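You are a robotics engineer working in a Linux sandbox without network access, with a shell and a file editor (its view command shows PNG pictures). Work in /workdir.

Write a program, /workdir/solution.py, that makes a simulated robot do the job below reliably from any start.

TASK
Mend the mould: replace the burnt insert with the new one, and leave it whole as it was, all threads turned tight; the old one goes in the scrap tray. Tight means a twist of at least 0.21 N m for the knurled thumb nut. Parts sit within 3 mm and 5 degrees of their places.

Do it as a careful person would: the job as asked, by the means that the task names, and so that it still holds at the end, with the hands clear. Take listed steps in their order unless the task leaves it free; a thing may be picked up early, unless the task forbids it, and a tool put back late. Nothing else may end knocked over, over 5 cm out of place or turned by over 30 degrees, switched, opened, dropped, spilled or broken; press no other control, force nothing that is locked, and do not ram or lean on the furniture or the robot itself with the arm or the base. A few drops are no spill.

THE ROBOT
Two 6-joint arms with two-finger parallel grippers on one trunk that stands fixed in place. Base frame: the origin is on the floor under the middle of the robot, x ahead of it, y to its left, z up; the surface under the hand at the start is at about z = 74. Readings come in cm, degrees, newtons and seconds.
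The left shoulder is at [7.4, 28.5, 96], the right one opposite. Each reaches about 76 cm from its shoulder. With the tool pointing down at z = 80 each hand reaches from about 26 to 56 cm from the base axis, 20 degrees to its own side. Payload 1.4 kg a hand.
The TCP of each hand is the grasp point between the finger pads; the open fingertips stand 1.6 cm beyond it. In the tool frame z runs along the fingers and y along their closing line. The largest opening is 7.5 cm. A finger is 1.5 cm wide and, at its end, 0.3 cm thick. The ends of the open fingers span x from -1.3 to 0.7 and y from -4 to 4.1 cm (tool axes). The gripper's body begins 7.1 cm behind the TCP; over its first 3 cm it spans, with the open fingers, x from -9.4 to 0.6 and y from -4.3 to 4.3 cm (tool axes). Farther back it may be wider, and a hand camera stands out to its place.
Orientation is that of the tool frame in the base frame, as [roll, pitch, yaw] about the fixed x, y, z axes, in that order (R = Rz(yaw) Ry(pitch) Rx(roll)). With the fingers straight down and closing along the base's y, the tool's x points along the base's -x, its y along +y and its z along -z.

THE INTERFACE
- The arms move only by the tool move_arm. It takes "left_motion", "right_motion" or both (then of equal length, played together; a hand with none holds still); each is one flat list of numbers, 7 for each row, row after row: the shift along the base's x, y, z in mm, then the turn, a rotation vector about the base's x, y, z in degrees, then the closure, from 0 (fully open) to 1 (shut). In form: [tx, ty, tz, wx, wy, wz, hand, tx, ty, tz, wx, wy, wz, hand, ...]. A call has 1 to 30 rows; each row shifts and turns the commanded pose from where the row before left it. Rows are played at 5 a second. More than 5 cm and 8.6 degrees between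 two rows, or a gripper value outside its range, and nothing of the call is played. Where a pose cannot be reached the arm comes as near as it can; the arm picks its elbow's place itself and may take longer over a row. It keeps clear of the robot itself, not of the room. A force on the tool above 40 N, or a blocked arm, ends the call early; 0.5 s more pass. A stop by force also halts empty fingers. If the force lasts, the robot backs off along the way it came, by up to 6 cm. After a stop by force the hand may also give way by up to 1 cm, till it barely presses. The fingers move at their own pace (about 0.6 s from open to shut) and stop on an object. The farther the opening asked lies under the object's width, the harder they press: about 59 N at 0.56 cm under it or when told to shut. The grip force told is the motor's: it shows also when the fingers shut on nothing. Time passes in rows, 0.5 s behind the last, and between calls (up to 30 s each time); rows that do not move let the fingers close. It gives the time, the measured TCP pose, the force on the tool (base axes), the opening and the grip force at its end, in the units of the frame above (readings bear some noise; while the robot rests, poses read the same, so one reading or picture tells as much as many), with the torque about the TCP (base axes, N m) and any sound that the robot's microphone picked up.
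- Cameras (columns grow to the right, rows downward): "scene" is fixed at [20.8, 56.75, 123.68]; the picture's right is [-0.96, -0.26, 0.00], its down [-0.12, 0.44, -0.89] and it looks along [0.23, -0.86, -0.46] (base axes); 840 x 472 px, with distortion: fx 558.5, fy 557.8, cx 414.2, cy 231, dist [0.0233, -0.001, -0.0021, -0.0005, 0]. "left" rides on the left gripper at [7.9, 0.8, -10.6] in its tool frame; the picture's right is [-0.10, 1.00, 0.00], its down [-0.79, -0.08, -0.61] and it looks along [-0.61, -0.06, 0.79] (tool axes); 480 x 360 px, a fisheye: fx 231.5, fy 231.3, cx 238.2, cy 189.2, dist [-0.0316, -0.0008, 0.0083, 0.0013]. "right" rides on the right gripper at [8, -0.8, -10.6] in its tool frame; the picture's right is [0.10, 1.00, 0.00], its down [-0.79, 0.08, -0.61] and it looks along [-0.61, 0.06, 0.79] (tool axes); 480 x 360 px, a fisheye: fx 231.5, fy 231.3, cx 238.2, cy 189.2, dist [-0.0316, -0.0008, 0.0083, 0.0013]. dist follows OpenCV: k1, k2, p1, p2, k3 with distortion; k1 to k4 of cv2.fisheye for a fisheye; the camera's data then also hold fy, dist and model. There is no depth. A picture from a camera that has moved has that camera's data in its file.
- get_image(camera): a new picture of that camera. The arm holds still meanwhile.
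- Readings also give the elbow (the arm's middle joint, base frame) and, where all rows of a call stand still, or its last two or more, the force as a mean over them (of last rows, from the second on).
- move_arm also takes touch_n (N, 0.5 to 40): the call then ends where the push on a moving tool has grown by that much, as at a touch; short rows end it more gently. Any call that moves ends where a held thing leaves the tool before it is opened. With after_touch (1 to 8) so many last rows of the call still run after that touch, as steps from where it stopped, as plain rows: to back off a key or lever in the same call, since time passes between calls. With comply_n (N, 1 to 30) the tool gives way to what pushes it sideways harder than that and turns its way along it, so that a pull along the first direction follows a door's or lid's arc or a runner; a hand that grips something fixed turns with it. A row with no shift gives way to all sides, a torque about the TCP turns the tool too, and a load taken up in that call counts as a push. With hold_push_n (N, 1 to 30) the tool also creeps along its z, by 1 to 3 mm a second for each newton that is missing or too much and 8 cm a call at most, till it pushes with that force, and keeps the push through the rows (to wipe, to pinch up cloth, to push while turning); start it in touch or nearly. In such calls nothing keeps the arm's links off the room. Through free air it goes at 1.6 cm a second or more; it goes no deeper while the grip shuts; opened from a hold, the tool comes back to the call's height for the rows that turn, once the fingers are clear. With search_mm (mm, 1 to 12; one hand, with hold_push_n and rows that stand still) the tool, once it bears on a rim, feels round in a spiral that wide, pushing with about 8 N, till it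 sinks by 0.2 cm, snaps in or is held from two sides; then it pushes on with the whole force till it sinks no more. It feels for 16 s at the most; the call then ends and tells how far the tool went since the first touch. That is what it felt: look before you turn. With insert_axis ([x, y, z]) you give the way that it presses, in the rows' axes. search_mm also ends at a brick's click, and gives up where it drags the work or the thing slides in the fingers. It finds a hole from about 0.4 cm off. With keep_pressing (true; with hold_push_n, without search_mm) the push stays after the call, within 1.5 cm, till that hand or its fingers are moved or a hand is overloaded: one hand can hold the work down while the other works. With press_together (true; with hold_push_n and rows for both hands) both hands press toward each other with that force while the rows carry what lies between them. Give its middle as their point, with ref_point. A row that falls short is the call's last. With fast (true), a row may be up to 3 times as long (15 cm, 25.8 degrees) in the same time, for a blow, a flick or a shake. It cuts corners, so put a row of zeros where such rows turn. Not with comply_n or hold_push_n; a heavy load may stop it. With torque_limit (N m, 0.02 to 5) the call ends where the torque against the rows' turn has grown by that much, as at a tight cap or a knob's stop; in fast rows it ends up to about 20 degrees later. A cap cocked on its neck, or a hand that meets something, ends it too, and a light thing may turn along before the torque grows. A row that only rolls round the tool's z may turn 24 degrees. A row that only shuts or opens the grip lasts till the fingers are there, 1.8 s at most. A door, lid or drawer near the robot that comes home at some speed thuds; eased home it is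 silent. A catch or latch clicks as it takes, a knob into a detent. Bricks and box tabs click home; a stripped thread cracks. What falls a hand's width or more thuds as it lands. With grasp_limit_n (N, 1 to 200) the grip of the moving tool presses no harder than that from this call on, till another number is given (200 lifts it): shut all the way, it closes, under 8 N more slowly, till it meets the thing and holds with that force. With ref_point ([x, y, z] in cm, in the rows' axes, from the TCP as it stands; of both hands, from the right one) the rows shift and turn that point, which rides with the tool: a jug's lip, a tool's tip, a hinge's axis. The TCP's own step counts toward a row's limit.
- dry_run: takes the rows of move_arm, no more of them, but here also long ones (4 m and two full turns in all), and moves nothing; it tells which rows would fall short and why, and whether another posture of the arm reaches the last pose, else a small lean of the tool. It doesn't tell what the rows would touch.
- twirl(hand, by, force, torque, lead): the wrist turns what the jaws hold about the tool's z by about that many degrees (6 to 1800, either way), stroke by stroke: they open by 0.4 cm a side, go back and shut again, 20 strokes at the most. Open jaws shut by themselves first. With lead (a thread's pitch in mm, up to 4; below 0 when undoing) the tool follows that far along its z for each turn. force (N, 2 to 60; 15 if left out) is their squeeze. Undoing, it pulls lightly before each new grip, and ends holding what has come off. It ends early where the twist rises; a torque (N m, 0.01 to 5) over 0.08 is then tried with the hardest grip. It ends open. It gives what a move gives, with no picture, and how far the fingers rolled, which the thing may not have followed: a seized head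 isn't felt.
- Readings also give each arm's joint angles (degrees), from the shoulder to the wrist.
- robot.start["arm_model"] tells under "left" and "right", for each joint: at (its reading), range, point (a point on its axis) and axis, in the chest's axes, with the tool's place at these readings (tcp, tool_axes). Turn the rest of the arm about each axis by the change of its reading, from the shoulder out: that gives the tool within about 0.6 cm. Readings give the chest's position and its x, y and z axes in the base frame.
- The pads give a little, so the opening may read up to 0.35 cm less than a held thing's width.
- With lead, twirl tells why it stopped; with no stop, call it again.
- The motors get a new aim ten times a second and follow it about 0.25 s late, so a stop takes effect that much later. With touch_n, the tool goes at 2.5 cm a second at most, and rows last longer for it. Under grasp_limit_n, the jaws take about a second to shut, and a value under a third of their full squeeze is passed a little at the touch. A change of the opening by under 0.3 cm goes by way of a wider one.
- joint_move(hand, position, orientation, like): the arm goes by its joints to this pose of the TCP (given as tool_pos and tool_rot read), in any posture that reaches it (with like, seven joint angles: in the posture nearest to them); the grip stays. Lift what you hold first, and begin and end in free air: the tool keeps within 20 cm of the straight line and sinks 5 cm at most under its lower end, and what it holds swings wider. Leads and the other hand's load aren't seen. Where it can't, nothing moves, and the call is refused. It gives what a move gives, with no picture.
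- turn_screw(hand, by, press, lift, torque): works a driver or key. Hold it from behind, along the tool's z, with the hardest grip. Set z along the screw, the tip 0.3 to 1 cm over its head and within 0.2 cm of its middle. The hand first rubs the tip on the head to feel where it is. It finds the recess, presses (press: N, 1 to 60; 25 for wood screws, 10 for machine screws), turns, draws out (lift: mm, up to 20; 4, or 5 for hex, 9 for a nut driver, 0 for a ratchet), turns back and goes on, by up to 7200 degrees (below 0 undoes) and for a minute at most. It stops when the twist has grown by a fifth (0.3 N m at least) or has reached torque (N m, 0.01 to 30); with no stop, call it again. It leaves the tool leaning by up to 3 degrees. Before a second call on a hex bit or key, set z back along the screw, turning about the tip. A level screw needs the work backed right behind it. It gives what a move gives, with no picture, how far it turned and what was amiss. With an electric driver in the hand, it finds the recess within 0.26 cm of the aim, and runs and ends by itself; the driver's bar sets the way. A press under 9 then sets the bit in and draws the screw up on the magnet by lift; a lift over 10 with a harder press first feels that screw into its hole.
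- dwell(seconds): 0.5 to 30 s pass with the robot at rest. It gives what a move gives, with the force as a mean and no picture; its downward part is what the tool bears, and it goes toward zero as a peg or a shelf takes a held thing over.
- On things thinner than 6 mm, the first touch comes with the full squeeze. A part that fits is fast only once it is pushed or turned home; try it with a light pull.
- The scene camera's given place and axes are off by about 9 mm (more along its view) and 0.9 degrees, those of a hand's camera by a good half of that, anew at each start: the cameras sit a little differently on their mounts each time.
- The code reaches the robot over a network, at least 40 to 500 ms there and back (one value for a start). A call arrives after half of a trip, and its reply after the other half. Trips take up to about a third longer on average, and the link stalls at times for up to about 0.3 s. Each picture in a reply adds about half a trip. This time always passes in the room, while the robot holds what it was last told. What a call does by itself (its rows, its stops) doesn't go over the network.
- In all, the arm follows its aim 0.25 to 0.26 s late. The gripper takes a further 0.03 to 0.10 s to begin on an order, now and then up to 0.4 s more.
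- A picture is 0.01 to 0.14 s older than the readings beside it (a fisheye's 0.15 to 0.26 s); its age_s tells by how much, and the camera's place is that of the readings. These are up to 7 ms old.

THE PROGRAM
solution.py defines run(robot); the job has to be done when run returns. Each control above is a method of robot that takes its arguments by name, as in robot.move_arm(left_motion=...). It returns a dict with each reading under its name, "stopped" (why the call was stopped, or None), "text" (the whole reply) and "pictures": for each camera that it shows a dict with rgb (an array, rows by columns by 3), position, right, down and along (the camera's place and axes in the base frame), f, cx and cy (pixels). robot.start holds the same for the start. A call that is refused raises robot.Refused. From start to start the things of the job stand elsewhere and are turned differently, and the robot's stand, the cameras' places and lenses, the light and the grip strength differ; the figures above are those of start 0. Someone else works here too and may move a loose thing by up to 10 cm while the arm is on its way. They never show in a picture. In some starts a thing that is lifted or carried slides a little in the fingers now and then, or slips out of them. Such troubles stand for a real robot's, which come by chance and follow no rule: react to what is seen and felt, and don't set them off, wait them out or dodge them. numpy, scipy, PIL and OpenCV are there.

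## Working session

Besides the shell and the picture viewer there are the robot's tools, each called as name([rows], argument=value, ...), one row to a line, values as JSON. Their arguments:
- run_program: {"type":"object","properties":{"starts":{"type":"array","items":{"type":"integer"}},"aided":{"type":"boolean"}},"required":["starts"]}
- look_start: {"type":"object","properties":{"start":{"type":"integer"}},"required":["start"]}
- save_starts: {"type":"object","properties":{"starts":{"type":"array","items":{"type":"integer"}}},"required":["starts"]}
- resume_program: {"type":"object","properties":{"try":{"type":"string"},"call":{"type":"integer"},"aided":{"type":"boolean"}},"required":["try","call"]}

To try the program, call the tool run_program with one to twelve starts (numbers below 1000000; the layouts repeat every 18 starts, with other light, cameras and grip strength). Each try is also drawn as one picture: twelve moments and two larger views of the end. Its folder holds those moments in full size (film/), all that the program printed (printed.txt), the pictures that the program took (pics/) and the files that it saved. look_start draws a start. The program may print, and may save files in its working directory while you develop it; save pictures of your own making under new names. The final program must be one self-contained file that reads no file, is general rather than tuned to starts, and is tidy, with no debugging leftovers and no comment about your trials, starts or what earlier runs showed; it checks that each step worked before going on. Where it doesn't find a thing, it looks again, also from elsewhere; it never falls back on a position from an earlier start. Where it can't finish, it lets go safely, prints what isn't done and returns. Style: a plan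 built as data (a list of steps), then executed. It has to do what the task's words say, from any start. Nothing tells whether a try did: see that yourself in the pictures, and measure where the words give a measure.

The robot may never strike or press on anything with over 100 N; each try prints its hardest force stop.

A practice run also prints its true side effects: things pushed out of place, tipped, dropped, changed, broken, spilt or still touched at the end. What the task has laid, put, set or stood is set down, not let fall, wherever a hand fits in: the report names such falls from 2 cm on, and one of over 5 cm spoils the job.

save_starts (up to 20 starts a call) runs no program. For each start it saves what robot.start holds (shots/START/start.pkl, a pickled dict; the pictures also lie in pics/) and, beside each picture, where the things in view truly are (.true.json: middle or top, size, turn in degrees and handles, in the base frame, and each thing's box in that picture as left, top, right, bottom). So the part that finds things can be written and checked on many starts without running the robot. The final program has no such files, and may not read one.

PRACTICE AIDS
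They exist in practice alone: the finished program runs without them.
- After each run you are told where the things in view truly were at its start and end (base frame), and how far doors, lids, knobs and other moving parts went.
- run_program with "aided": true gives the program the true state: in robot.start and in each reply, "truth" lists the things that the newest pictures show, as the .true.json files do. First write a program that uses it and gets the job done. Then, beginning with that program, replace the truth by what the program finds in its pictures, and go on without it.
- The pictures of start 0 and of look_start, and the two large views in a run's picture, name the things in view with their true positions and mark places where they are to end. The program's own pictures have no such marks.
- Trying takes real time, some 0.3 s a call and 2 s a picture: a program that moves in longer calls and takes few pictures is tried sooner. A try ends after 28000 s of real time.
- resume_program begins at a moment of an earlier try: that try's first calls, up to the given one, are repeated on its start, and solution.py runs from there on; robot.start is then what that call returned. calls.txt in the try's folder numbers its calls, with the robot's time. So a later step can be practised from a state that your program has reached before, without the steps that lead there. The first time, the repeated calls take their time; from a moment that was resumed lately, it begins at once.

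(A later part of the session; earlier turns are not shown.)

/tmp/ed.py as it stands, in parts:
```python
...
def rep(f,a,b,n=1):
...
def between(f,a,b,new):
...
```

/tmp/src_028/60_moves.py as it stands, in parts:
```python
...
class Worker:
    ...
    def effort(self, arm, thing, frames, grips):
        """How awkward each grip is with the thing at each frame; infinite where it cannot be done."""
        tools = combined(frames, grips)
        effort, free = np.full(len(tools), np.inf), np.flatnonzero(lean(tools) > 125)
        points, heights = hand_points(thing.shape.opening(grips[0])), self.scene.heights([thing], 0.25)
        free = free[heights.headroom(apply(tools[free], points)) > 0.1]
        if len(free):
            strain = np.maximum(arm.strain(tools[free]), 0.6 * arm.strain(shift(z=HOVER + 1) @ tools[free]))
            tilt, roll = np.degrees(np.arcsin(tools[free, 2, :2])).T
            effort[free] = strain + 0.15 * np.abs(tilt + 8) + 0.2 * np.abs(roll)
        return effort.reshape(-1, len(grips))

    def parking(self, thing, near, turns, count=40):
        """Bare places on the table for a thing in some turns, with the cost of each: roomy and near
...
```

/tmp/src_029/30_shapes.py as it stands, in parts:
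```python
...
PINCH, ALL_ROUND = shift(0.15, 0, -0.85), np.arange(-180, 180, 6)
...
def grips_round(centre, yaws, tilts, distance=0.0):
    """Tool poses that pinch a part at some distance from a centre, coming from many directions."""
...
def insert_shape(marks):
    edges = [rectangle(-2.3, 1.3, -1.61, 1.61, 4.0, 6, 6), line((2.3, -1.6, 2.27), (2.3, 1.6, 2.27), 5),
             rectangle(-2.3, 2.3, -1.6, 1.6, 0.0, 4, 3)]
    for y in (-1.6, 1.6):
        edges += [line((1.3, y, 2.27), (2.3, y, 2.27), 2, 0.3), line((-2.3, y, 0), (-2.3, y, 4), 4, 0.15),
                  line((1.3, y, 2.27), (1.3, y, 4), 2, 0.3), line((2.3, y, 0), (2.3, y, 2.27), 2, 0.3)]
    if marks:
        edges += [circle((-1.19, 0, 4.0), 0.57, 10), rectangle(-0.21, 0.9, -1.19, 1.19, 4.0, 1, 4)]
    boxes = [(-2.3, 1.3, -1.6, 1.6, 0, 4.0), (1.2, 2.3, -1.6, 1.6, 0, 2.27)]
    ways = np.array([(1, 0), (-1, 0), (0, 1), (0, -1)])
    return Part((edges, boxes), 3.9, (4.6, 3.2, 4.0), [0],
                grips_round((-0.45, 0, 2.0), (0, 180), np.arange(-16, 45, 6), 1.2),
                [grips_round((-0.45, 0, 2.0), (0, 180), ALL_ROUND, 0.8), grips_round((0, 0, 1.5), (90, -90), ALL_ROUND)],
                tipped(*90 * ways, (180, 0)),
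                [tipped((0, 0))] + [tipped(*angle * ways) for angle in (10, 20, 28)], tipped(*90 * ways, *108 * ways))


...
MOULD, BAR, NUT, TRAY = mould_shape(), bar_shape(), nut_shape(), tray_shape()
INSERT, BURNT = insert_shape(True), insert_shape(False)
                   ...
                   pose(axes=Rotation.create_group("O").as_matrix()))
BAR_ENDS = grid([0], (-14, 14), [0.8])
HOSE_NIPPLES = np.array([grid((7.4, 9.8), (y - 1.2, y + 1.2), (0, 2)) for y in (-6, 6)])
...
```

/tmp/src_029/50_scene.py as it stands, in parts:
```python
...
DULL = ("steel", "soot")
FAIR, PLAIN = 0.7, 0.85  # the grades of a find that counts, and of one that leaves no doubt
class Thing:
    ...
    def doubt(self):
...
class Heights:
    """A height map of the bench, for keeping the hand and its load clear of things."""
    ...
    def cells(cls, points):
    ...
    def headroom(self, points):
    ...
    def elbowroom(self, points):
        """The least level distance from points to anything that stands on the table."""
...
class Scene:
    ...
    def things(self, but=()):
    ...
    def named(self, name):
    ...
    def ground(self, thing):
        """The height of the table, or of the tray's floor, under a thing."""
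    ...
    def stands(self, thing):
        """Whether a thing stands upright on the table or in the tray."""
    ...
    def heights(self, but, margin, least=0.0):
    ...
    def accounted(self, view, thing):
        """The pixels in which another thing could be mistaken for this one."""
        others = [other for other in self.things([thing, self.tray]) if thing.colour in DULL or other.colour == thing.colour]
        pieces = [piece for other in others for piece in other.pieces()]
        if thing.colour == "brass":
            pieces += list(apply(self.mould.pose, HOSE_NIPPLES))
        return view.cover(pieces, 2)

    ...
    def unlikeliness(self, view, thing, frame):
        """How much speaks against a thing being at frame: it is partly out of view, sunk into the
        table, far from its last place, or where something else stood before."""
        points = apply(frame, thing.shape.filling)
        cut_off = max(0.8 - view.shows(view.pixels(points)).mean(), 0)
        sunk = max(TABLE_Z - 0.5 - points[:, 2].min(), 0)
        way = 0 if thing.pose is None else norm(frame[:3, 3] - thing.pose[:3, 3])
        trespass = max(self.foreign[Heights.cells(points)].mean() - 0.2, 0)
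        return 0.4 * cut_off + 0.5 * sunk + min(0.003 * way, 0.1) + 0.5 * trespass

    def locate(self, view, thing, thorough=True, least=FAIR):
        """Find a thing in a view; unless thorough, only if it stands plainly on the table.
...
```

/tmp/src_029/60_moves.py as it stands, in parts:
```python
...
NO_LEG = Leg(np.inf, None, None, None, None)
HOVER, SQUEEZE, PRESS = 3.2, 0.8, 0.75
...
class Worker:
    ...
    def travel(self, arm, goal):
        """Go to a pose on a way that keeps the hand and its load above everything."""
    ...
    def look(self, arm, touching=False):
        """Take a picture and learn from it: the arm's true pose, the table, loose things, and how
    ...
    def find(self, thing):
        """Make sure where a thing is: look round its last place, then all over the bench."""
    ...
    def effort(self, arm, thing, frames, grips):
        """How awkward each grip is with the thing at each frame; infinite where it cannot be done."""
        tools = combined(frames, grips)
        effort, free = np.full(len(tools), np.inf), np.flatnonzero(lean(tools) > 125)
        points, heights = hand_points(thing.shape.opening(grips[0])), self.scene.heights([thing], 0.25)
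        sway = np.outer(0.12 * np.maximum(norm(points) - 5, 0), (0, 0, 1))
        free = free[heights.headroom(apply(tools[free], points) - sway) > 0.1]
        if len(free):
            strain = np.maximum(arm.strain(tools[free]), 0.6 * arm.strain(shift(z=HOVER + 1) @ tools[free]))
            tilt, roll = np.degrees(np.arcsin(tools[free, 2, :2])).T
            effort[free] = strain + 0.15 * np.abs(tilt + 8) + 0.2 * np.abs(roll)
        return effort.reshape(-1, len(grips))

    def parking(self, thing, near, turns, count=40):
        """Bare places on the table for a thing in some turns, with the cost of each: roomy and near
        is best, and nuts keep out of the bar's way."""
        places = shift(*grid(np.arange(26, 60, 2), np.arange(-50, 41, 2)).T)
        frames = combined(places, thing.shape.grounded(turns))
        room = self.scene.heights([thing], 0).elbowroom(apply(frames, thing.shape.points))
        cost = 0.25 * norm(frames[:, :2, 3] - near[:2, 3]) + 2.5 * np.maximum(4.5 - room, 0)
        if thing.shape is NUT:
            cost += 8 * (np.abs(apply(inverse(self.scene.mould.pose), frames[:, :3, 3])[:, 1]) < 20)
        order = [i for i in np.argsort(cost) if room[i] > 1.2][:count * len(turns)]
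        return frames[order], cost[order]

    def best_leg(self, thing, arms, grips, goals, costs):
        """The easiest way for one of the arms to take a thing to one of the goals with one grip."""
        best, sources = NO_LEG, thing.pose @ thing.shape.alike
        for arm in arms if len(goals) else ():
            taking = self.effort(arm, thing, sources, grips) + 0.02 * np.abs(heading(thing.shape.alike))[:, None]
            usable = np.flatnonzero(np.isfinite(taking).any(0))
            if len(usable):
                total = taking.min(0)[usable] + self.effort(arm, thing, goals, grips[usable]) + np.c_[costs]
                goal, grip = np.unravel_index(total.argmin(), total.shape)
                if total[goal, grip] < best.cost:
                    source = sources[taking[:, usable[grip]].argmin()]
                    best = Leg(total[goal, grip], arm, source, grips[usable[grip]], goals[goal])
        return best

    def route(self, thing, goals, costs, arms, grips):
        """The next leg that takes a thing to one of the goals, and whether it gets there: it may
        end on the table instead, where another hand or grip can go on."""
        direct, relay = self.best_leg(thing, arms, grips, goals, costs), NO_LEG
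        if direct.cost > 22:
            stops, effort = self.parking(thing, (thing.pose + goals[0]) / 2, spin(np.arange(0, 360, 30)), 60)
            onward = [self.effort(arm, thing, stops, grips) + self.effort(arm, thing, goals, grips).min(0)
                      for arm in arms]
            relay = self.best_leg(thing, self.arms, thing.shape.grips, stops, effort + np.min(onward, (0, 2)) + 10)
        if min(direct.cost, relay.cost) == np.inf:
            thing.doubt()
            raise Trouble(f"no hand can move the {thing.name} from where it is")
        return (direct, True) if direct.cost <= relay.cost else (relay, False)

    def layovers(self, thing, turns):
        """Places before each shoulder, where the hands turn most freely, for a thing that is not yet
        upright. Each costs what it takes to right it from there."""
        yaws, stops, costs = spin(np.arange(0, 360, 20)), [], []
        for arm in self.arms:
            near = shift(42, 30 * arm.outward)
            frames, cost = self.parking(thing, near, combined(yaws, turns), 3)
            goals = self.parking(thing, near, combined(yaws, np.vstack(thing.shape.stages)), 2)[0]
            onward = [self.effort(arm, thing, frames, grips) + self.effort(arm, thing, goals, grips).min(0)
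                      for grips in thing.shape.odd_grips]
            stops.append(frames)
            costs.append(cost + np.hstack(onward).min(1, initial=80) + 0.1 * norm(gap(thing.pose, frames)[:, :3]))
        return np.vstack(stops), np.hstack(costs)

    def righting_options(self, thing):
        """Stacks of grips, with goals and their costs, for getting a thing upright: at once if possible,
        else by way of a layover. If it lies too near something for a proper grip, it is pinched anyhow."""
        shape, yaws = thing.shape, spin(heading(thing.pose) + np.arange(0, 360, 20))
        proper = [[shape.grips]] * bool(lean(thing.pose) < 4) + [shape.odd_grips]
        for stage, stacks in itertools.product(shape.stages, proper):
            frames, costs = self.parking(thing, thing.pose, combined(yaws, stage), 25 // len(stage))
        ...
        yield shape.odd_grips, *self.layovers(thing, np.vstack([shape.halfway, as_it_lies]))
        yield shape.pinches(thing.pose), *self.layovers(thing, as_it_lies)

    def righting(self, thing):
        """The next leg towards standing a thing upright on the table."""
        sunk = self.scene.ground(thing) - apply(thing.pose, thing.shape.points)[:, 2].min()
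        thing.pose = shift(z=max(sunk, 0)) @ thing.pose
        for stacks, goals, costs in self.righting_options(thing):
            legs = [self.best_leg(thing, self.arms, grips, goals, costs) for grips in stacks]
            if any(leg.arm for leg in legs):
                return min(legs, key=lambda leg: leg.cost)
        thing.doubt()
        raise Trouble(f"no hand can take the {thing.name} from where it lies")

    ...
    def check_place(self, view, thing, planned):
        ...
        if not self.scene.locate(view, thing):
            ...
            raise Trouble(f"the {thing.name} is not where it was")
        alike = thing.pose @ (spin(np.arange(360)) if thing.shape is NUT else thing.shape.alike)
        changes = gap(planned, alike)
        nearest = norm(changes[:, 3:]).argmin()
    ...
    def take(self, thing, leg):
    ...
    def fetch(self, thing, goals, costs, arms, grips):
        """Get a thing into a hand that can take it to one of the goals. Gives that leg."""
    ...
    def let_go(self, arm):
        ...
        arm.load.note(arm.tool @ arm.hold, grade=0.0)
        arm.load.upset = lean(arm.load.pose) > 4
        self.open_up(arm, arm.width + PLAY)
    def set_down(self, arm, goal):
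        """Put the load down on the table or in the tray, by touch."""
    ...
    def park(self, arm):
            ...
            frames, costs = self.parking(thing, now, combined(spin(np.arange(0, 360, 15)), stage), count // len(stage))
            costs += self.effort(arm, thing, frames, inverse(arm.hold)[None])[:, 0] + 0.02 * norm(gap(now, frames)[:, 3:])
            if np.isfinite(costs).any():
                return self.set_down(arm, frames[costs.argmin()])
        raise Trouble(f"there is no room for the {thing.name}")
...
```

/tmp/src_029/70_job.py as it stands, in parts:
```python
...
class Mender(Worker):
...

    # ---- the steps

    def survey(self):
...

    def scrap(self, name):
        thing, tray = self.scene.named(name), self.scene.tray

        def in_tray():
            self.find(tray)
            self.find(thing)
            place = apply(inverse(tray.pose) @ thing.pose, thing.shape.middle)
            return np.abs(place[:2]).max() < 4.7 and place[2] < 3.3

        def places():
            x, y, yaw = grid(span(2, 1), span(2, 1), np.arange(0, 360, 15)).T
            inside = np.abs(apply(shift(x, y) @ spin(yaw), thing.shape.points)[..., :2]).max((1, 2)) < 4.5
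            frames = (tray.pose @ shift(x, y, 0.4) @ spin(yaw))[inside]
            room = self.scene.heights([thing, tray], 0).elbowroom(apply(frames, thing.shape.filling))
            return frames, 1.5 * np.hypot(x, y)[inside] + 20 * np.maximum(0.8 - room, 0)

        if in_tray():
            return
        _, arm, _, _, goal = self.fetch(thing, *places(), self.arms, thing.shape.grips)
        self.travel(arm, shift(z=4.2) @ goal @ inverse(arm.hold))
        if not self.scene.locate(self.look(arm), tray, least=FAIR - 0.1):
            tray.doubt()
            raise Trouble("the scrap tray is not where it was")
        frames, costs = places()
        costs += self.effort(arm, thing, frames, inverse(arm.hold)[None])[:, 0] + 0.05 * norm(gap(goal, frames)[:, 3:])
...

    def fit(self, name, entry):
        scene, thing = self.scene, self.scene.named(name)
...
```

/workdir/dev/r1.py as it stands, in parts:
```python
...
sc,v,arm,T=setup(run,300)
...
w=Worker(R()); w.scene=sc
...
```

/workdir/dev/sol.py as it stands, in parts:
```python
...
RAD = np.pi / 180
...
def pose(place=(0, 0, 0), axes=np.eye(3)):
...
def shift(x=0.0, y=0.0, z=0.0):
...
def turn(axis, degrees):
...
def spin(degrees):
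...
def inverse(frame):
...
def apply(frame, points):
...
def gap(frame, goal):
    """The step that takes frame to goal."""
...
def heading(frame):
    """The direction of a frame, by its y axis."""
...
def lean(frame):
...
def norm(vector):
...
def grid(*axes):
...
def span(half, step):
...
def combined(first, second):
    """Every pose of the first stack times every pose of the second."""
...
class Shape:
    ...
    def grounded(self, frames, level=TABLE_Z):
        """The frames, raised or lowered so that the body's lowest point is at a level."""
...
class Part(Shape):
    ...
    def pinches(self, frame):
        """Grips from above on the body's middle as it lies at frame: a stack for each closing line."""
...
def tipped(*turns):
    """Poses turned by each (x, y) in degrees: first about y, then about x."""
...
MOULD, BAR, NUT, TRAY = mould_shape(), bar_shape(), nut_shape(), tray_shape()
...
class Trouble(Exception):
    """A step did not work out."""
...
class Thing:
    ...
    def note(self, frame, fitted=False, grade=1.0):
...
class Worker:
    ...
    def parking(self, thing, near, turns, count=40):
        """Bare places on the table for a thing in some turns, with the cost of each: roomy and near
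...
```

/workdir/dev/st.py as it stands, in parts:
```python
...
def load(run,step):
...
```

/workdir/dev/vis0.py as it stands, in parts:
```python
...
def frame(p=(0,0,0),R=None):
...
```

```bash
cd /workdir/dev; cat > /tmp/e.py <<'EOF'
from ed import *
# soft margin for the far parts of the hand
rep('src/60_moves.py','''        sway = np.outer(0.12 * np.maximum(norm(points) - 5, 0), (0, 0, 1))
        free = free[heights.headroom(apply(tools[free], points) - sway) > 0.1]
        if len(free):
            strain = np.maximum(arm.strain(tools[free]), 0.6 * arm.strain(shift(z=HOVER + 1) @ tools[free]))
            tilt, roll = np.degrees(np.arcsin(tools[free, 2, :2])).T
            effort[free] = strain + 0.15 * np.abs(tilt + 8) + 0.2 * np.abs(roll)
''','''        free = free[heights.headroom(apply(tools[free], points)) > 0.1]
        if len(free):
            strain = np.maximum(arm.strain(tools[free]), 0.6 * arm.strain(shift(z=HOVER + 1) @ tools[free]))
            tilt, roll = np.degrees(np.arcsin(tools[free, 2, :2])).T
            sway = np.outer(0.12 * np.maximum(norm(points) - 5, 0), (0, 0, 1))
            cramped = np.maximum(-heights.headroom(apply(tools[free], points) - sway), 0)
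            effort[free] = strain + 0.15 * np.abs(tilt + 8) + 0.2 * np.abs(roll) + 15 * cramped
''')
rep('src/60_moves.py','''        sunk = self.scene.ground(thing) - apply(thing.pose, thing.shape.points)[:, 2].min()
        thing.pose = shift(z=max(sunk, 0)) @ thing.pose
''','')
rep('src/60_moves.py','''        best, sources = NO_LEG, thing.pose @ thing.shape.alike
''','''        sunk = self.scene.ground(thing) - apply(thing.pose, thing.shape.points)[:, 2].min()
        best, sources = NO_LEG, shift(z=max(sunk, 0)) @ thing.pose @ thing.shape.alike
''')
rep('src/60_moves.py','''        if min(direct.cost, relay.cost) == np.inf:
            thing.doubt()
            raise Trouble(f"no hand can move the {thing.name} from where it is")
        return''','''        if min(direct.cost, relay.cost) == np.inf:
            return self.righting(thing), False
        return''')
rep('src/60_moves.py','''        yield shape.pinches(thing.pose), *self.layovers(thing, as_it_lies)
''','''        stops, costs = self.layovers(thing, as_it_lies)
        for knack in (np.eye(4), turn(0, 12), turn(0, -12), shift(z=-0.9)):
            yield [grips @ knack for grips in shape.pinches(thing.pose)], stops, costs
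''')
rep('src/60_moves.py','''        """Bare places on the table for a thing in some turns, with the cost of each: roomy and near
        is best, and nuts keep out of the bar's way."""''','''        """Bare places on the table for a thing in some turns, with the cost of each: roomy, near and
        well clear of the robot's stand is best, and nuts keep out of the bar's way."""''')
rep('src/60_moves.py','''        cost = 0.25 * norm(frames[:, :2, 3] - near[:2, 3]) + 2.5 * np.maximum(4.5 - room, 0)
''','''        cost = 0.25 * norm(frames[:, :2, 3] - near[:2, 3]) + 2.5 * np.maximum(4.5 - room, 0)
        cost += 1.5 * np.maximum(32 - frames[:, 0, 3], 0)
''')
rep('src/60_moves.py','arm.load.upset = lean(arm.load.pose) > 4','arm.load.upset = lean(arm.load.pose) > 9')
rep('src/50_scene.py','''        table, far from its last place, or where something else stood before."""''','''        table, far from its last place and lean, or where something else stood before."""''')
rep('src/50_scene.py','''        way = 0 if thing.pose is None else norm(frame[:3, 3] - thing.pose[:3, 3])
        trespass = max(self.foreign[Heights.cells(points)].mean() - 0.2, 0)
        return 0.4 * cut_off + 0.5 * sunk + min(0.003 * way, 0.1) + 0.5 * trespass
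''','''        change = np.eye(4) if thing.pose is None else inverse(thing.pose) @ frame
        strayed = min(0.003 * norm(change[:3, 3]) + 0.0002 * lean(change), 0.1)
        trespass = max(self.foreign[Heights.cells(points)].mean() - 0.2, 0)
        return 0.4 * cut_off + 0.5 * sunk + strayed + 0.5 * trespass
''')
EOF
PYTHONPATH=.:$PYTHONPATH python3 /tmp/e.py; cat > /tmp/b2.py <<'EOF'
from r1 import *
th=sc.nuts[1]
for d in range(48,66,2):
    out=[]
    for arm,a in ((w.arms[1],-25),(w.arms[0],-15),(w.arms[0],0)):
        p=arm.chain.points[0,:2]+d*np.array([np.cos(a*RAD),np.sin(a*RAD)]); f=shift(*p,74)@NUT.alike
        e=w.effort(arm,th,f,NUT.grips); s=arm.strain(combined(f,NUT.grips))
        out.append(f"{p} {e.min():.1f} {s.min():.1f}")
    print(d,out)
EOF
PYTHONPATH=.:$PYTHONPATH python3 /tmp/b2.py; python3 r1.py n "[(42,30),(35,-25)]" "[0,90,200]" "[(0,47),(0,90),(0,180)]" | cut -c1-170
```

```text
48 ['[49.51  9.7 ] 0.3 0.0', '[ 52.35 -42.44] 1.0 0.0', '[ 53.99 -30.01] 0.3 0.0']
50 ['[51.33  8.86] 0.3 0.0', '[ 54.28 -42.95] 1.5 0.0', '[ 55.99 -30.01] 1.0 0.0']
52 ['[53.14  8.01] 1.0 0.0', '[ 56.22 -43.47] 2.0 0.0', '[ 57.99 -30.01] 1.8 0.0']
54 ['[54.95  7.17] 1.8 0.0', '[ 58.15 -43.99] 2.6 0.0', '[ 59.99 -30.01] 2.5 0.0']
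56 ['[56.77  6.32] 2.5 0.0', '[ 60.08 -44.51] 3.3 0.0', '[ 61.99 -30.01] 3.3 0.0']
58 ['[58.58  5.48] 3.3 0.0', '[ 62.01 -45.02] 8.6 4.8', '[ 63.99 -30.01] inf 1.2']
60 ['[60.39  4.63] inf 0.1', '[ 63.94 -45.54] inf inf', '[ 65.99 -30.01] inf 25.2']
62 ['[62.2   3.79] inf 12.1', '[ 65.88 -46.06] inf inf', '[ 67.99 -30.01] inf inf']
64 ['[64.02  2.94] inf inf', '[ 67.81 -46.58] inf inf', '[ 69.99 -30.01] inf inf']
left  (42, 30) 0 (0, 47) OK  l8 t-11>36 lean0@42,30 0.8s
left  (42, 30) 90 (0, 47) OK  l8 t-23>24 lean0@42,30 1.4s
left  (42, 30) 200 (0, 47) OK  l12 t35>-12 lean0@42,30 1.2s
left  (42, 30) 0 (0, 90) OK  l23 t-24>48 lean18@42,30 0.5s
left  (42, 30) 90 (0, 90) OK  l18 t36>-36 lean18@42,30 0.6s
left  (42, 30) 200 (0, 90) OK  l19 t42>-38 lean10@42,32 0.5s
left  (42, 30) 0 (0, 180) BAD l81 t6>6 lean180@42,30 | l81 t6>6 lean180@42,30 | l81 t6>6 lean180@42,30 | l81 t6>6 lean180@42,30 31.7s
left  (42, 30) 90 (0, 180) BAD l81 t6>6 lean180@42,30 | l81 t6>6 lean180@42,30 | l81 t6>6 lean180@42,30 | l81 t6>6 lean180@42,30 32.2s
left  (42, 30) 200 (0, 180) BAD l82 t6>6 lean180@42,30 | l81 t6>6 lean180@42,30 | l81 t6>6 lean180@42,30 | l81 t6>6 lean180@42,30 34.5s
left  (35, -25) 0 (0, 47) OK  r13 t-4>42 lean0@36,-32 0.3s
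left  (35, -25) 90 (0, 47) OK  r10 t-35>12 lean0@36,-32 1.6s
left  (35, -25) 200 (0, 47) OK  r14 t11>-36 lean0@34,-32 1.0s
left  (35, -25) 0 (0, 90) OK  r13 t6>6 lean90@38,-32 | r15 t-36>44 lean10@36,-32 9.8s
left  (35, -25) 90 (0, 90) OK  r16 t-36>44 lean10@34,-32 0.4s
left  (35, -25) 200 (0, 90) OK  r25 t42>-38 lean10@34,-32 0.4s
left  (35, -25) 0 (0, 180) OK  r35 t-36>40 lean104@38,-32 | r15 t-36>44 lean10@36,-32 10.0s
left  (35, -25) 90 (0, 180) OK  r34 t-36>40 lean104@38,-32 | r15 t-36>44 lean10@36,-32 10.1s
left  (35, -25) 200 (0, 180) OK  r35 t-36>40 lean104@38,-32 | r15 t-36>44 lean10@36,-32 10.3s
```

```bash
cd /workdir/dev; cat > /tmp/b3.py <<'EOF'
from r1 import *
th=sc.nuts[1]; G=NUT.odd_grips[0]
tl=lambda T:-np.degrees(np.arcsin(T[...,2,0]))
for arm,(x,y) in ((w.arms[1],(42,30)),(w.arms[1],(38,32)),(w.arms[0],(42,-30))):
  for fall in ((0,180),(0,104),(0,-104),(0,90),(0,-90)):
    th.note(NUT.grounded(shift(x,y,0)@tipped(fall)[0]))
    F=NUT.grounded(shift(x,y,0)@spin(np.arange(0,360,20))@tipped(fall)[0])
    e=w.effort(arm,th,F,G).min(0); ok=np.isfinite(e)
    print(arm.side,(x,y),fall,[f"{i//60}:{tl(F[0]@G[i]):.0f}" for i in np.flatnonzero(ok)])
th.note(NUT.grounded(shift(42,30,0)@tipped((0,180))[0]))
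fr,c=w.layovers(th,np.vstack([NUT.halfway]))
print(len(fr),np.sort(c)[::20],np.unique(fr[:,:2,3],axis=0))
EOF
PYTHONPATH=.:$PYTHONPATH python3 /tmp/b3.py | sed "s/'//g; s/,//g" | cut -c1-220
```

```text
left (42 30) (0 180) [1:0 1:6 1:12 1:18 1:24 1:30 1:-36 1:-30 1:-24 1:-18 1:-12 1:-6]
left (42 30) (0 104) [0:-38 0:-32 0:-26 0:-20 0:-14 0:-8 0:-2 0:4 0:10 0:16 0:22 0:28 0:34 0:40 0:46 1:-38 1:-32 1:-26 1:-20 1:-14 1:-8 1:-2 1:4 1:10 1:16 1:22 1:28 1:34 1:40 1:46]
left (42 30) (0 -104) [0:-40 0:-34 0:-28 0:-22 0:-16 0:-10 0:-4 0:2 0:8 0:14 0:20 0:26 0:32 0:38 0:44 1:-40 1:-34 1:-28 1:-22 1:-16 1:-10 1:-4 1:2 1:8 1:14 1:20 1:26 1:32 1:38 1:44 1:50]
left (42 30) (0 90) [0:-36 0:-30 0:-24 0:-18 0:-12 0:-6 0:-0 0:6 0:12 0:18 0:24 0:30 0:36 0:42 0:48 1:-36 1:-30 1:-24 1:-18 1:-12 1:-6 1:-0 1:6 1:12 1:18 1:24 1:30 1:36 1:42 1:48]
left (42 30) (0 -90) [0:-36 0:-30 0:-24 0:-18 0:-12 0:-6 0:-0 0:6 0:12 0:18 0:24 0:30 0:36 0:42 0:48 1:-36 1:-30 1:-24 1:-18 1:-12 1:-6 1:-0 1:6 1:12 1:18 1:24 1:30 1:36 1:42 1:48]
left (38 32) (0 180) [1:0 1:6 1:12 1:18 1:24 1:30 1:-36 1:-30 1:-24 1:-18 1:-12 1:-6]
left (38 32) (0 104) [0:-38 0:-32 0:-26 0:-20 0:-14 0:-8 0:-2 0:4 0:10 0:16 0:22 0:28 0:34 0:40 0:46 1:-38 1:-32 1:-26 1:-20 1:-14 1:-8 1:-2 1:4 1:10 1:16 1:22 1:28 1:34 1:40 1:46]
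left (38 32) (0 -104) [0:-40 0:-34 0:-28 0:-22 0:-16 0:-10 0:-4 0:2 0:8 0:14 0:20 0:26 0:32 0:38 0:44 1:-40 1:-34 1:-28 1:-22 1:-16 1:-10 1:-4 1:2 1:8 1:14 1:20 1:26 1:32 1:38 1:44 1:50]
left (38 32) (0 90) [0:-36 0:-30 0:-24 0:-18 0:-12 0:-6 0:-0 0:6 0:12 0:18 0:24 0:30 0:36 0:42 0:48 1:-36 1:-30 1:-24 1:-18 1:-12 1:-6 1:-0 1:6 1:12 1:18 1:24 1:30 1:36 1:42 1:48]
left (38 32) (0 -90) [0:-36 0:-30 0:-24 0:-18 0:-12 0:-6 0:-0 0:6 0:12 0:18 0:24 0:30 0:36 0:42 0:48 1:-36 1:-30 1:-24 1:-18 1:-12 1:-6 1:-0 1:6 1:12 1:18 1:24 1:30 1:36 1:42 1:48]
right (42 -30) (0 180) [1:0 1:6 1:12 1:18 1:24 1:30 1:-36 1:-30 1:-24 1:-18 1:-12 1:-6]
right (42 -30) (0 104) [0:-38 0:-32 0:-26 0:-20 0:-14 0:-8 0:-2 0:4 0:10 0:16 0:22 0:28 0:34 0:40 0:46 1:-38 1:-32 1:-26 1:-20 1:-14 1:-8 1:-2 1:4 1:10 1:16 1:22 1:28 1:34 1:40 1:46]
right (42 -30) (0 -104) [0:-28 0:-22 0:-16 0:-10 0:-4 0:2 0:8 0:14 0:20 0:26 0:32 0:38 0:44 1:-40 1:-34 1:-28 1:-22 1:-16 1:-10 1:-4 1:2 1:8 1:14 1:20 1:26 1:32 1:38 1:44 1:50]
right (42 -30) (0 90) [0:-36 0:-30 0:-24 0:-18 0:-12 0:-6 0:-0 0:6 0:12 0:18 0:24 0:30 0:36 0:42 0:48 1:-36 1:-30 1:-24 1:-18 1:-12 1:-6 1:-0 1:6 1:12 1:18 1:24 1:30 1:36 1:42 1:48]
right (42 -30) (0 -90) [0:-24 0:-18 0:-12 0:-6 0:-0 0:6 0:12 0:18 0:24 0:30 0:36 0:42 0:48 1:-36 1:-30 1:-24 1:-18 1:-12 1:-6 1:-0 1:6 1:12 1:18 1:24 1:30 1:36 1:42 1:48]
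432 [10.87 11.51 15.48 18.61 18.63 19.03 20.31 28.16 28.58 29.   29.32 80.03 80.03 80.7  80.7  80.7  80.71 87.33 87.81 87.83 88.23 88.41] [[ 36. -34.]
 [ 36. -32.]
 [ 38. -36.]
 [ 38. -34.]
 [ 38. -32.]
 [ 40. -36.]
 [ 40. -34.]
 [ 40. -32.]
 [ 40.  30.]
 [ 42.  28.]
 [ 42.  30.]
 [ 42.  32.]
 [ 44.  30.]]
```

```bash
cd /workdir/dev; cat >> /tmp/b3.py <<'EOF'
print('----')
L=fr[:,1,3]>0
print('left costs',np.sort(c[L])[::12],'right',np.sort(c[~L])[::12])
arm=w.arms[1]; yaws=spin(np.arange(0,360,20)); near=shift(42,30)
goals=w.parking(th,near,combined(yaws,np.vstack(NUT.stages)),2)[0]
print(np.unique(goals[:,:2,3],axis=0),np.unique(lean(goals).round()))
e=w.effort(arm,th,goals,G); print([f"{i}:{v:.0f}" for i,v in enumerate(e.min(0)) if v<1e9])
e=w.effort(arm,th,fr[L],G); print([f"{i}:{v:.0f}" for i,v in enumerate(e.min(0)) if v<1e9])
e=w.effort(arm,th,th.pose@NUT.alike,G); print([f"{i}:{v:.0f}" for i,v in enumerate(e.min(0)) if v<1e9])
EOF
PYTHONPATH=.:$PYTHONPATH python3 /tmp/b3.py | sed -n '/^----/,$p' | sed "s/'//g; s/,//g" | cut -c1-900
```

```text
----
left costs [10.87 11.51 11.51 14.12 18.96 20.   28.33 29.   80.03 80.03 80.03 80.08 80.7  80.7  80.7  80.7  80.71 80.71] right [18.13 18.61 18.63 18.83 19.22 23.67 28.17 28.58 28.91 29.27 87.33 87.81 87.81 87.83 88.11 88.23 88.23 88.41]
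[[40. 30.]
 [42. 28.]
 [42. 30.]
 [44. 30.]] [ 0. 10. 18.]
[21:7 22:6 23:5 24:4 25:3 26:2 27:1 28:0 29:1 30:0 31:0 32:1 33:0 34:0 35:1 36:1 37:2 38:3 39:4 40:5 41:13 81:7 82:6 83:5 84:4 85:3 86:2 87:1 88:0 89:1 90:0 91:0 92:1 93:0 94:0 95:1 96:1 97:2]
[6:11 7:6 8:5 9:4 10:4 11:3 12:2 13:1 14:0 15:1 16:0 17:1 18:1 19:2 20:3 21:4 22:5 23:17 39:7 40:6 41:5 42:4 43:3 44:2 45:1 46:0 47:1 48:1 49:0 50:1 51:2 52:3 53:4 54:5 55:7 66:10 67:6 68:5 69:4 70:4 71:3 72:2 73:1 74:0 75:1 76:0 77:1 78:1 79:2 80:3 81:4 82:5 83:17 99:7 100:6 101:5 102:4 103:3 104:2 105:1 106:0 107:1 108:1 109:0 110:1 111:2 112:3 113:4 114:5 115:6]
[60:1 61:0 62:1 63:2 64:2 65:3 114:7 115:6 116:5 117:4 118:3 119:2]
```

```bash
cd /workdir/dev; cat >> /tmp/b3.py <<'EOF'
print('====')
for name,S,a in (('L',L,w.arms[1]),('R',~L,w.arms[0])):
    e=w.effort(a,th,fr[S],G); cls=np.round(np.degrees(np.arctan2(-fr[S][:,2,0],fr[S][:,2,2])))
    for k in np.unique(cls):
        s=cls==k; print(name,k,s.sum(),'cost',c[S][s].min(),'e114',e[s,114].min(),'e115',e[s,115].min(),'e65',e[s,65].min(),'total',(e[s,114]+c[S][s]).min(), 'yaws ok',np.unique(heading(fr[S][s][np.isfinite(e[s,114])]).round()),'yaws onward',np.unique(heading(fr[S][s][c[S][s]<70]).round()))
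EOF
PYTHONPATH=.:$PYTHONPATH python3 /tmp/b3.py | sed -n '/^====/,$p' | sed "s/'//g; s/,//g" | cut -c1-300
```

```text
====
L -104.0 52 cost 28.328814518631045 e114 inf e115 inf e65 inf total inf yaws ok [] yaws onward [-60. -40. -20.  -0.  20.  40.  60.]
L -90.0 57 cost 10.874999999999996 e114 inf e115 inf e65 inf total inf yaws ok [] yaws onward [-100.  -80.  -60.  -40.  -20.   -0.   20.   40.   60.   80.]
L 90.0 54 cost 10.874999999999998 e114 inf e115 inf e65 inf total inf yaws ok [] yaws onward [-120. -100.  -80.  -60.  -40.  -20.   -0.   20.   40.   60.   80.  100.  120.]
L 104.0 53 cost 21.048174491998147 e114 4.800000000000001 e115 5.700000000000001 e65 inf total 51.36898774823135 yaws ok [-100.  -80.  -60.  -40.  -20.   -0.   20.   40.   60.   80.] yaws onward [-140. -120.   60.  120.]
R -104.0 51 cost 28.415128766327676 e114 inf e115 inf e65 inf total inf yaws ok [] yaws onward [-80. -60. -40. -20.  -0.  20.  40.  60.  80.]
R -90.0 54 cost 18.131376486954863 e114 inf e115 inf e65 inf total inf yaws ok [] yaws onward [-100.  -80.  -60.  -40.  -20.   -0.   20.   40.   60.   80.]
R 90.0 57 cost 18.131376486954863 e114 inf e115 inf e65 inf total inf yaws ok [] yaws onward [-140. -120. -100.  -80.  -60.  -40.  -20.   -0.  100.  120.]
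R 104.0 54 cost 27.677211682606334 e114 4.800000000000001 e115 5.700000000000001 e65 inf total 32.477211682606345 yaws ok [-80. -60. -40. -20.  20.  40.  60.  80.] yaws onward [-140. -120. -100.  -80.  -60.  120.]
```

```bash
cd /workdir/dev; cat > /tmp/e.py <<'EOF'
from ed import *
rep('src/60_moves.py','''            stops.append(frames)
            costs.append(cost + np.hstack(onward).min(1, initial=80) + 0.1 * norm(gap(thing.pose, frames)[:, :3]))
''','''            cost += 0.1 * norm(gap(thing.pose, frames)[:, :3]) + 0.5 * lean(frames)
            stops.append(frames)
            costs.append(cost + np.hstack(onward).min(1, initial=60))
''')
EOF
PYTHONPATH=.:$PYTHONPATH python3 /tmp/e.py; (python3 r1.py n "[(42,30),(30,25),(55,5),(25,-10)]" "[0,130]" "[(0,47),(0,90),(0,180)]" | cut -c1-170 > /tmp/a0.txt & (python3 r1.py i "[(42,30),(33,-5),(48,-38)]" "[0,130]" "[(0,90),(0,-90),(90,0),(180,0)]"; python3 r1.py b "[(30,-12),(22,-14),(40,-40)]" "[0,80]" "[(0,108),(0,-108)]" ) | cut -c1-170 > /tmp/a1.txt; wait); cat /tmp/a0.txt /tmp/a1.txt
```

```text
left  (42, 30) 0 (0, 47) OK  l8 t-11>36 lean0@42,30 0.9s
left  (42, 30) 130 (0, 47) OK  l11 t-33>12 lean0@42,30 2.4s
left  (42, 30) 0 (0, 90) OK  l23 t-24>48 lean18@42,30 0.9s
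left  (42, 30) 130 (0, 90) OK  l19 t42>-38 lean10@42,28 0.9s
left  (42, 30) 0 (0, 180) OK  l124 t-30>46 lean104@42,30 | l23 t-24>48 lean18@42,30 10.6s
left  (42, 30) 130 (0, 180) OK  l124 t-30>46 lean104@42,30 | l23 t-24>48 lean18@42,30 9.7s
left  (30, 25) 0 (0, 47) OK  l9 t-35>12 lean0@32,24 1.0s
left  (30, 25) 130 (0, 47) OK  l13 t11>-36 lean0@32,24 0.7s
left  (30, 25) 0 (0, 90) OK  l15 t-36>44 lean10@32,24 0.4s
left  (30, 25) 130 (0, 90) OK  l61 t6>6 lean90@42,30 | l19 t42>-38 lean10@42,32 8.6s
left  (30, 25) 0 (0, 180) OK  l125 t-30>46 lean104@42,30 | l21 t-24>48 lean18@42,30 8.7s
left  (30, 25) 130 (0, 180) OK  l125 t-30>46 lean104@42,30 | l23 t-24>48 lean18@42,30 9.5s
left  (55, 5) 0 (0, 47) OK  l37 t20>20 lean47@42,30 | l8 t-11>36 lean0@42,30 16.3s
left  (55, 5) 130 (0, 47) OK  l14 t23>-24 lean0@54,10 1.1s
left  (55, 5) 0 (0, 90) OK  l64 t40>10 lean90@42,30 | l19 t42>-38 lean10@42,28 17.1s
left  (55, 5) 130 (0, 90) OK  l26 t36>-36 lean18@54,10 0.9s
left  (55, 5) 0 (0, 180) OK  l130 t-36>40 lean104@42,30 | l23 t-24>48 lean18@42,30 9.3s
left  (55, 5) 130 (0, 180) OK  l127 t-36>40 lean104@42,30 | l23 t-24>48 lean18@42,30 11.1s
left  (25, -10) 0 (0, 47) OK  r14 t-29>18 lean0@32,-32 1.6s
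left  (25, -10) 130 (0, 47) OK  r32 t-14>-42 lean18@32,-32 0.8s
left  (25, -10) 0 (0, 90) OK  r19 t-30>42 lean18@34,-32 0.8s
left  (25, -10) 130 (0, 90) OK  r68 t36>36 lean90@38,-32 | r15 t-36>44 lean10@36,-32 11.2s
left  (25, -10) 0 (0, 180) OK  r87 t-30>46 lean104@38,-32 | r15 t-36>44 lean10@36,-32 11.1s
left  (25, -10) 130 (0, 180) OK  r88 t-36>40 lean104@38,-32 | r15 t-36>44 lean10@36,-32 10.3s
new i (42, 30) 0 (0, 90) OK  l13 t-18>52 lean20@42,30 0.9s
new i (42, 30) 130 (0, 90) OK  l17 t48>-42 lean0@42,34 0.6s
new i (42, 30) 0 (0, -90) OK  l17 t48>-42 lean0@42,32 0.4s
new i (42, 30) 130 (0, -90) OK  l17 t-30>50 lean10@42,30 0.6s
new i (42, 30) 0 (90, 0) OK  l13 t-24>46 lean20@42,30 0.8s
new i (42, 30) 130 (90, 0) OK  l29 t-30>50 lean10@42,30 0.6s
new i (42, 30) 0 (180, 0) OK  l69 t48>-42 lean90@42,32 | l13 t-18>52 lean20@42,32 28.5s
new i (42, 30) 130 (180, 0) OK  l69 t48>-42 lean90@42,32 | l13 t-24>46 lean20@42,32 26.9s
new i (33, -5) 0 (0, 90) OK  r12 t-12>50 lean28@32,-6 0.9s
new i (33, -5) 130 (0, 90) OK  l39 t48>-42 lean0@30,-6 0.3s
new i (33, -5) 0 (0, -90) OK  l59 t6>6 lean90@42,30 | l49 t-30>50 lean10@42,30 26.0s
new i (33, -5) 130 (0, -90) OK  r13 t24>-46 lean20@32,-6 0.9s
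new i (33, -5) 0 (90, 0) OK  r34 t48>-42 lean0@32,-6 0.3s
new i (33, -5) 130 (90, 0) OK  l17 t36>-34 lean20@32,0 0.7s
new i (33, -5) 0 (180, 0) OK  l80 t48>-24 lean108@42,30 | l49 t48>-42 lean0@42,30 26.4s
new i (33, -5) 130 (180, 0) OK  l72 t48>-42 lean90@42,32 | l13 t-24>46 lean20@42,32 33.7s
new i (48, -38) 0 (0, 90) OK  r57 t6>6 lean90@38,-32 | r17 t-42>48 lean0@38,-34 28.1s
new i (48, -38) 130 (0, 90) OK  r18 t48>-42 lean0@52,-38 0.5s
new i (48, -38) 0 (0, -90) OK  r57 t10>10 lean90@40,-34 | r17 t48>-42 lean0@38,-34 48.6s
new i (48, -38) 130 (0, -90) OK  r57 t6>6 lean90@38,-32 | r17 t-42>48 lean0@36,-34 29.1s
new i (48, -38) 0 (90, 0) OK  r37 t-30>50 lean10@48,-42 0.4s
new i (48, -38) 130 (90, 0) OK  r57 t10>10 lean90@40,-34 | r35 t48>-42 lean0@38,-34 48.3s
new i (48, -38) 0 (180, 0) OK  r80 t-24>48 lean108@36,-32 | r34 t-42>48 lean0@34,-32 31.7s
new i (48, -38) 130 (180, 0) OK  r79 t42>-30 lean108@38,-34 | r16 t-42>48 lean0@38,-34 25.6s
clamp (30, -12) 0 (0, 108) OK  r29 t-0>0 lean35@36,-42 0.8s
clamp (30, -12) 80 (0, 108) OK  r27 t-0>0 lean35@36,-36 0.9s
clamp (30, -12) 0 (0, -108) OK  r32 t0>0 lean35@36,-36 0.6s
clamp (30, -12) 80 (0, -108) OK  r33 t-0>0 lean35@36,-42 0.5s
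clamp (22, -14) 0 (0, 108) OK  r29 t-0>0 lean35@36,-42 0.5s
clamp (22, -14) 80 (0, 108) OK  r80 t-20>-20 lean108@34,-28 | r23 t-0>0 lean35@36,-42 8.1s
clamp (22, -14) 0 (0, -108) BAD X 8.8s
clamp (22, -14) 80 (0, -108) OK  r126 t-20>-20 lean108@36,-32 | r28 t-0>0 lean35@36,-42 7.6s
clamp (40, -40) 0 (0, 108) OK  r21 t-0>0 lean35@40,-44 0.7s
clamp (40, -40) 80 (0, 108) OK  r22 t-0>0 lean35@36,-36 0.8s
clamp (40, -40) 0 (0, -108) OK  r26 t-0>0 lean35@40,-44 0.9s
clamp (40, -40) 80 (0, -108) OK  r27 t-0>0 lean35@40,-44 0.9s
```

```bash
cd /workdir/dev; cat > /tmp/e.py <<'EOF'
from ed import *
rep('src/30_shapes.py','''BAR_ENDS = ''','''LOOKALIKES = {NUT: spin(np.arange(360)), BAR: BAR.alike, INSERT: INSERT.alike,
              BURNT: shift(z=2) @ combined(turn(1, [0, 90, 180, 270]), spin([0, 180])) @ shift(z=-2)}
BAR_ENDS = ''')
rep('src/60_moves.py','''        alike = thing.pose @ (spin(np.arange(360)) if thing.shape is NUT else thing.shape.alike)
''','''        alike = thing.pose @ LOOKALIKES[thing.shape]
''')
rep('src/60_moves.py','''    def best_leg(self, thing, arms, grips, goals, costs):
        """The easiest way for one of the arms to take a thing to one of the goals with one grip."""''',
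'''    def best_leg(self, thing, arms, stacks, goals, costs):
        """The easiest way for one of the arms to take a thing to one of the goals, with one grip
        from some stacks."""''')
rep('src/60_moves.py','''        for arm in arms if len(goals) else ():
''','''        for arm, grips in itertools.product(arms, stacks) if len(goals) else ():
''')
rep('src/60_moves.py','self.best_leg(thing, arms, grips, goals, costs), NO_LEG','self.best_leg(thing, arms, [grips], goals, costs), NO_LEG')
rep('src/60_moves.py','self.best_leg(thing, self.arms, thing.shape.grips, stops,','self.best_leg(thing, self.arms, [thing.shape.grips], stops,')
rep('src/60_moves.py','''            legs = [self.best_leg(thing, self.arms, grips, goals, costs) for grips in stacks]
            if any(leg.arm for leg in legs):
                return min(legs, key=lambda leg: leg.cost)
''','''            leg = self.best_leg(thing, self.arms, stacks, goals, costs)
            if leg.arm:
                return leg
''')
between('src/70_job.py','    def scrap(self, name):','    def fit(self, name, entry):','''    def scrap(self, name):
        thing, tray, leg = self.scene.named(name), self.scene.tray, NO_LEG
        if self.in_tray(thing):
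            return
        if not (thing.fitted or self.scene.stands(thing)):
            leg = self.best_leg(thing, self.arms, thing.shape.odd_grips, *self.tray_places(thing, thing.pose))
        if leg.arm:
            self.take(thing, leg)
        else:
            leg = self.fetch(thing, *self.tray_places(thing, np.eye(4)), self.arms, thing.shape.grips)
        arm, goal = leg.arm, leg.goal
        self.travel(arm, shift(z=4.2) @ goal @ inverse(arm.hold))
        if not self.scene.locate(self.look(arm), tray, least=FAIR - 0.1):
            tray.doubt()
            raise Trouble("the scrap tray is not where it was")
        frames, costs = self.tray_places(thing, goal)
        costs += self.effort(arm, thing, frames, inverse(arm.hold)[None])[:, 0] + 0.05 * norm(gap(goal, frames)[:, 3:])
        if not np.isfinite(costs).any():
            raise Trouble("the scrap tray is out of this hand's reach")
        self.set_down(arm, frames[costs.argmin()])
        if not self.in_tray(thing):
            raise Trouble(f"the {thing.name} is not in the tray")

''')
rep('src/70_job.py','''    # ---- the steps
''','''    # ---- working at the tray

    def in_tray(self, thing):
        self.find(self.scene.tray)
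        self.find(thing)
        place = apply(inverse(self.scene.tray.pose) @ thing.pose, thing.shape.middle)
        return np.abs(place[:2]).max() < 4.7 and place[2] < 3.3

    def tray_places(self, thing, like):
        """Poses on the tray's floor for a thing that leans like a given pose, with the cost of each."""
        shape, tray = thing.shape, self.scene.tray
        x, y, yaw = grid(span(2, 1), span(2, 1), np.arange(0, 360, 15)).T
        frames = shape.grounded(shift(x, y) @ spin(yaw) @ pose(axes=like[:3, :3]) @ shift(*-shape.middle), 0.4)
        inside = np.abs(apply(frames, shape.points)[..., :2]).max((1, 2)) < 4.5
        frames = tray.pose @ frames[inside]
        room = self.scene.heights([thing, tray], 0).elbowroom(apply(frames, shape.filling))
        return frames, 1.5 * np.hypot(x, y)[inside] + 20 * np.maximum(0.8 - room, 0)

    # ---- the steps
''')
# long lines
rep('src/30_shapes.py','''                [grips_round((-0.45, 0, 2.0), (0, 180), ALL_ROUND, 0.8), grips_round((0, 0, 1.5), (90, -90), ALL_ROUND)],
''','''                [grips_round((-0.45, 0, 2.0), (0, 180), ALL_ROUND, 0.8),
                 grips_round((0, 0, 1.5), (90, -90), ALL_ROUND)],
''')
rep('src/50_scene.py','''        others = [other for other in self.things([thing, self.tray]) if thing.colour in DULL or other.colour == thing.colour]
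''','''        others = [other for other in self.things([thing, self.tray]) if thing.colour in (other.colour, *DULL)]
''')
rep('src/60_moves.py','''            costs += self.effort(arm, thing, frames, inverse(arm.hold)[None])[:, 0] + 0.02 * norm(gap(now, frames)[:, 3:])
''','''            costs += self.effort(arm, thing, frames, inverse(arm.hold)[None])[:, 0]
            costs += 0.02 * norm(gap(now, frames)[:, 3:])
''')
EOF
PYTHONPATH=.:$PYTHONPATH python3 /tmp/e.py; cat ed.py; sed -n '/def scrap/,/def screw_on/p' src/70_job.py | tail -22; awk 'length>120{print FILENAME": "FNR": "length}' src/*.py; ./tv.sh 030_start377 395 470 200 | grep -a -i "INJECT\|TROUBLE\|right nut" | head; grep -a "INJECT" ../runs/030_start377/trace.txt
```

```text
import sys
def rep(f,a,b,n=1):
    p='/workdir/dev/'+f; s=open(p).read()
    assert s.count(a)>=1,(f,a[:60],'missing')
    assert n==0 or s.count(a)==n,(f,a[:60],s.count(a))
    open(p,'w').write(s.replace(a,b))
def between(f,a,b,new):
    p='/workdir/dev/'+f; s=open(p).read()
    i=s.index(a); j=s.index(b,i+1) if b else len(s)
    open(p,'w').write(s[:i]+new+s[j:])
            raise Trouble("the scrap tray is not where it was")
        frames, costs = self.tray_places(thing, goal)
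        costs += self.effort(arm, thing, frames, inverse(arm.hold)[None])[:, 0] + 0.05 * norm(gap(goal, frames)[:, 3:])
        if not np.isfinite(costs).any():
            raise Trouble("the scrap tray is out of this hand's reach")
        self.set_down(arm, frames[costs.argmin()])
        if not self.in_tray(thing):
            raise Trouble(f"the {thing.name} is not in the tray")

    def fit(self, name, entry):
        scene, thing = self.scene, self.scene.named(name)
        self.find(thing)
        if not scene.at_home(thing):
            leg = self.fetch(thing, scene.home(thing)[None], [0], self.arms, thing.shape.grips)
            self.seat(leg.arm, leg.goal, entry)
            self.let_go(leg.arm)
            self.find(thing)
            if not scene.at_home(thing):
                raise Trouble(f"the {thing.name} does not sit in its place")
        scene.put_home(thing)

    def screw_on(self, name):
 371.0 c161 INJECT left nut [52.22 -3.63 80.07] yaw 96 tilt 1
 602.1 c259   INJECT new insert [ 45.94 -39.94  77.8 ] yaw 90 tilt -0
 794.4 c351   INJECT left nut [52.   -3.81 80.41] yaw 95 tilt 0
1162.4 c509   INJECT right nut [ 53.6  -29.17  80.95] yaw 101 tilt -0
```

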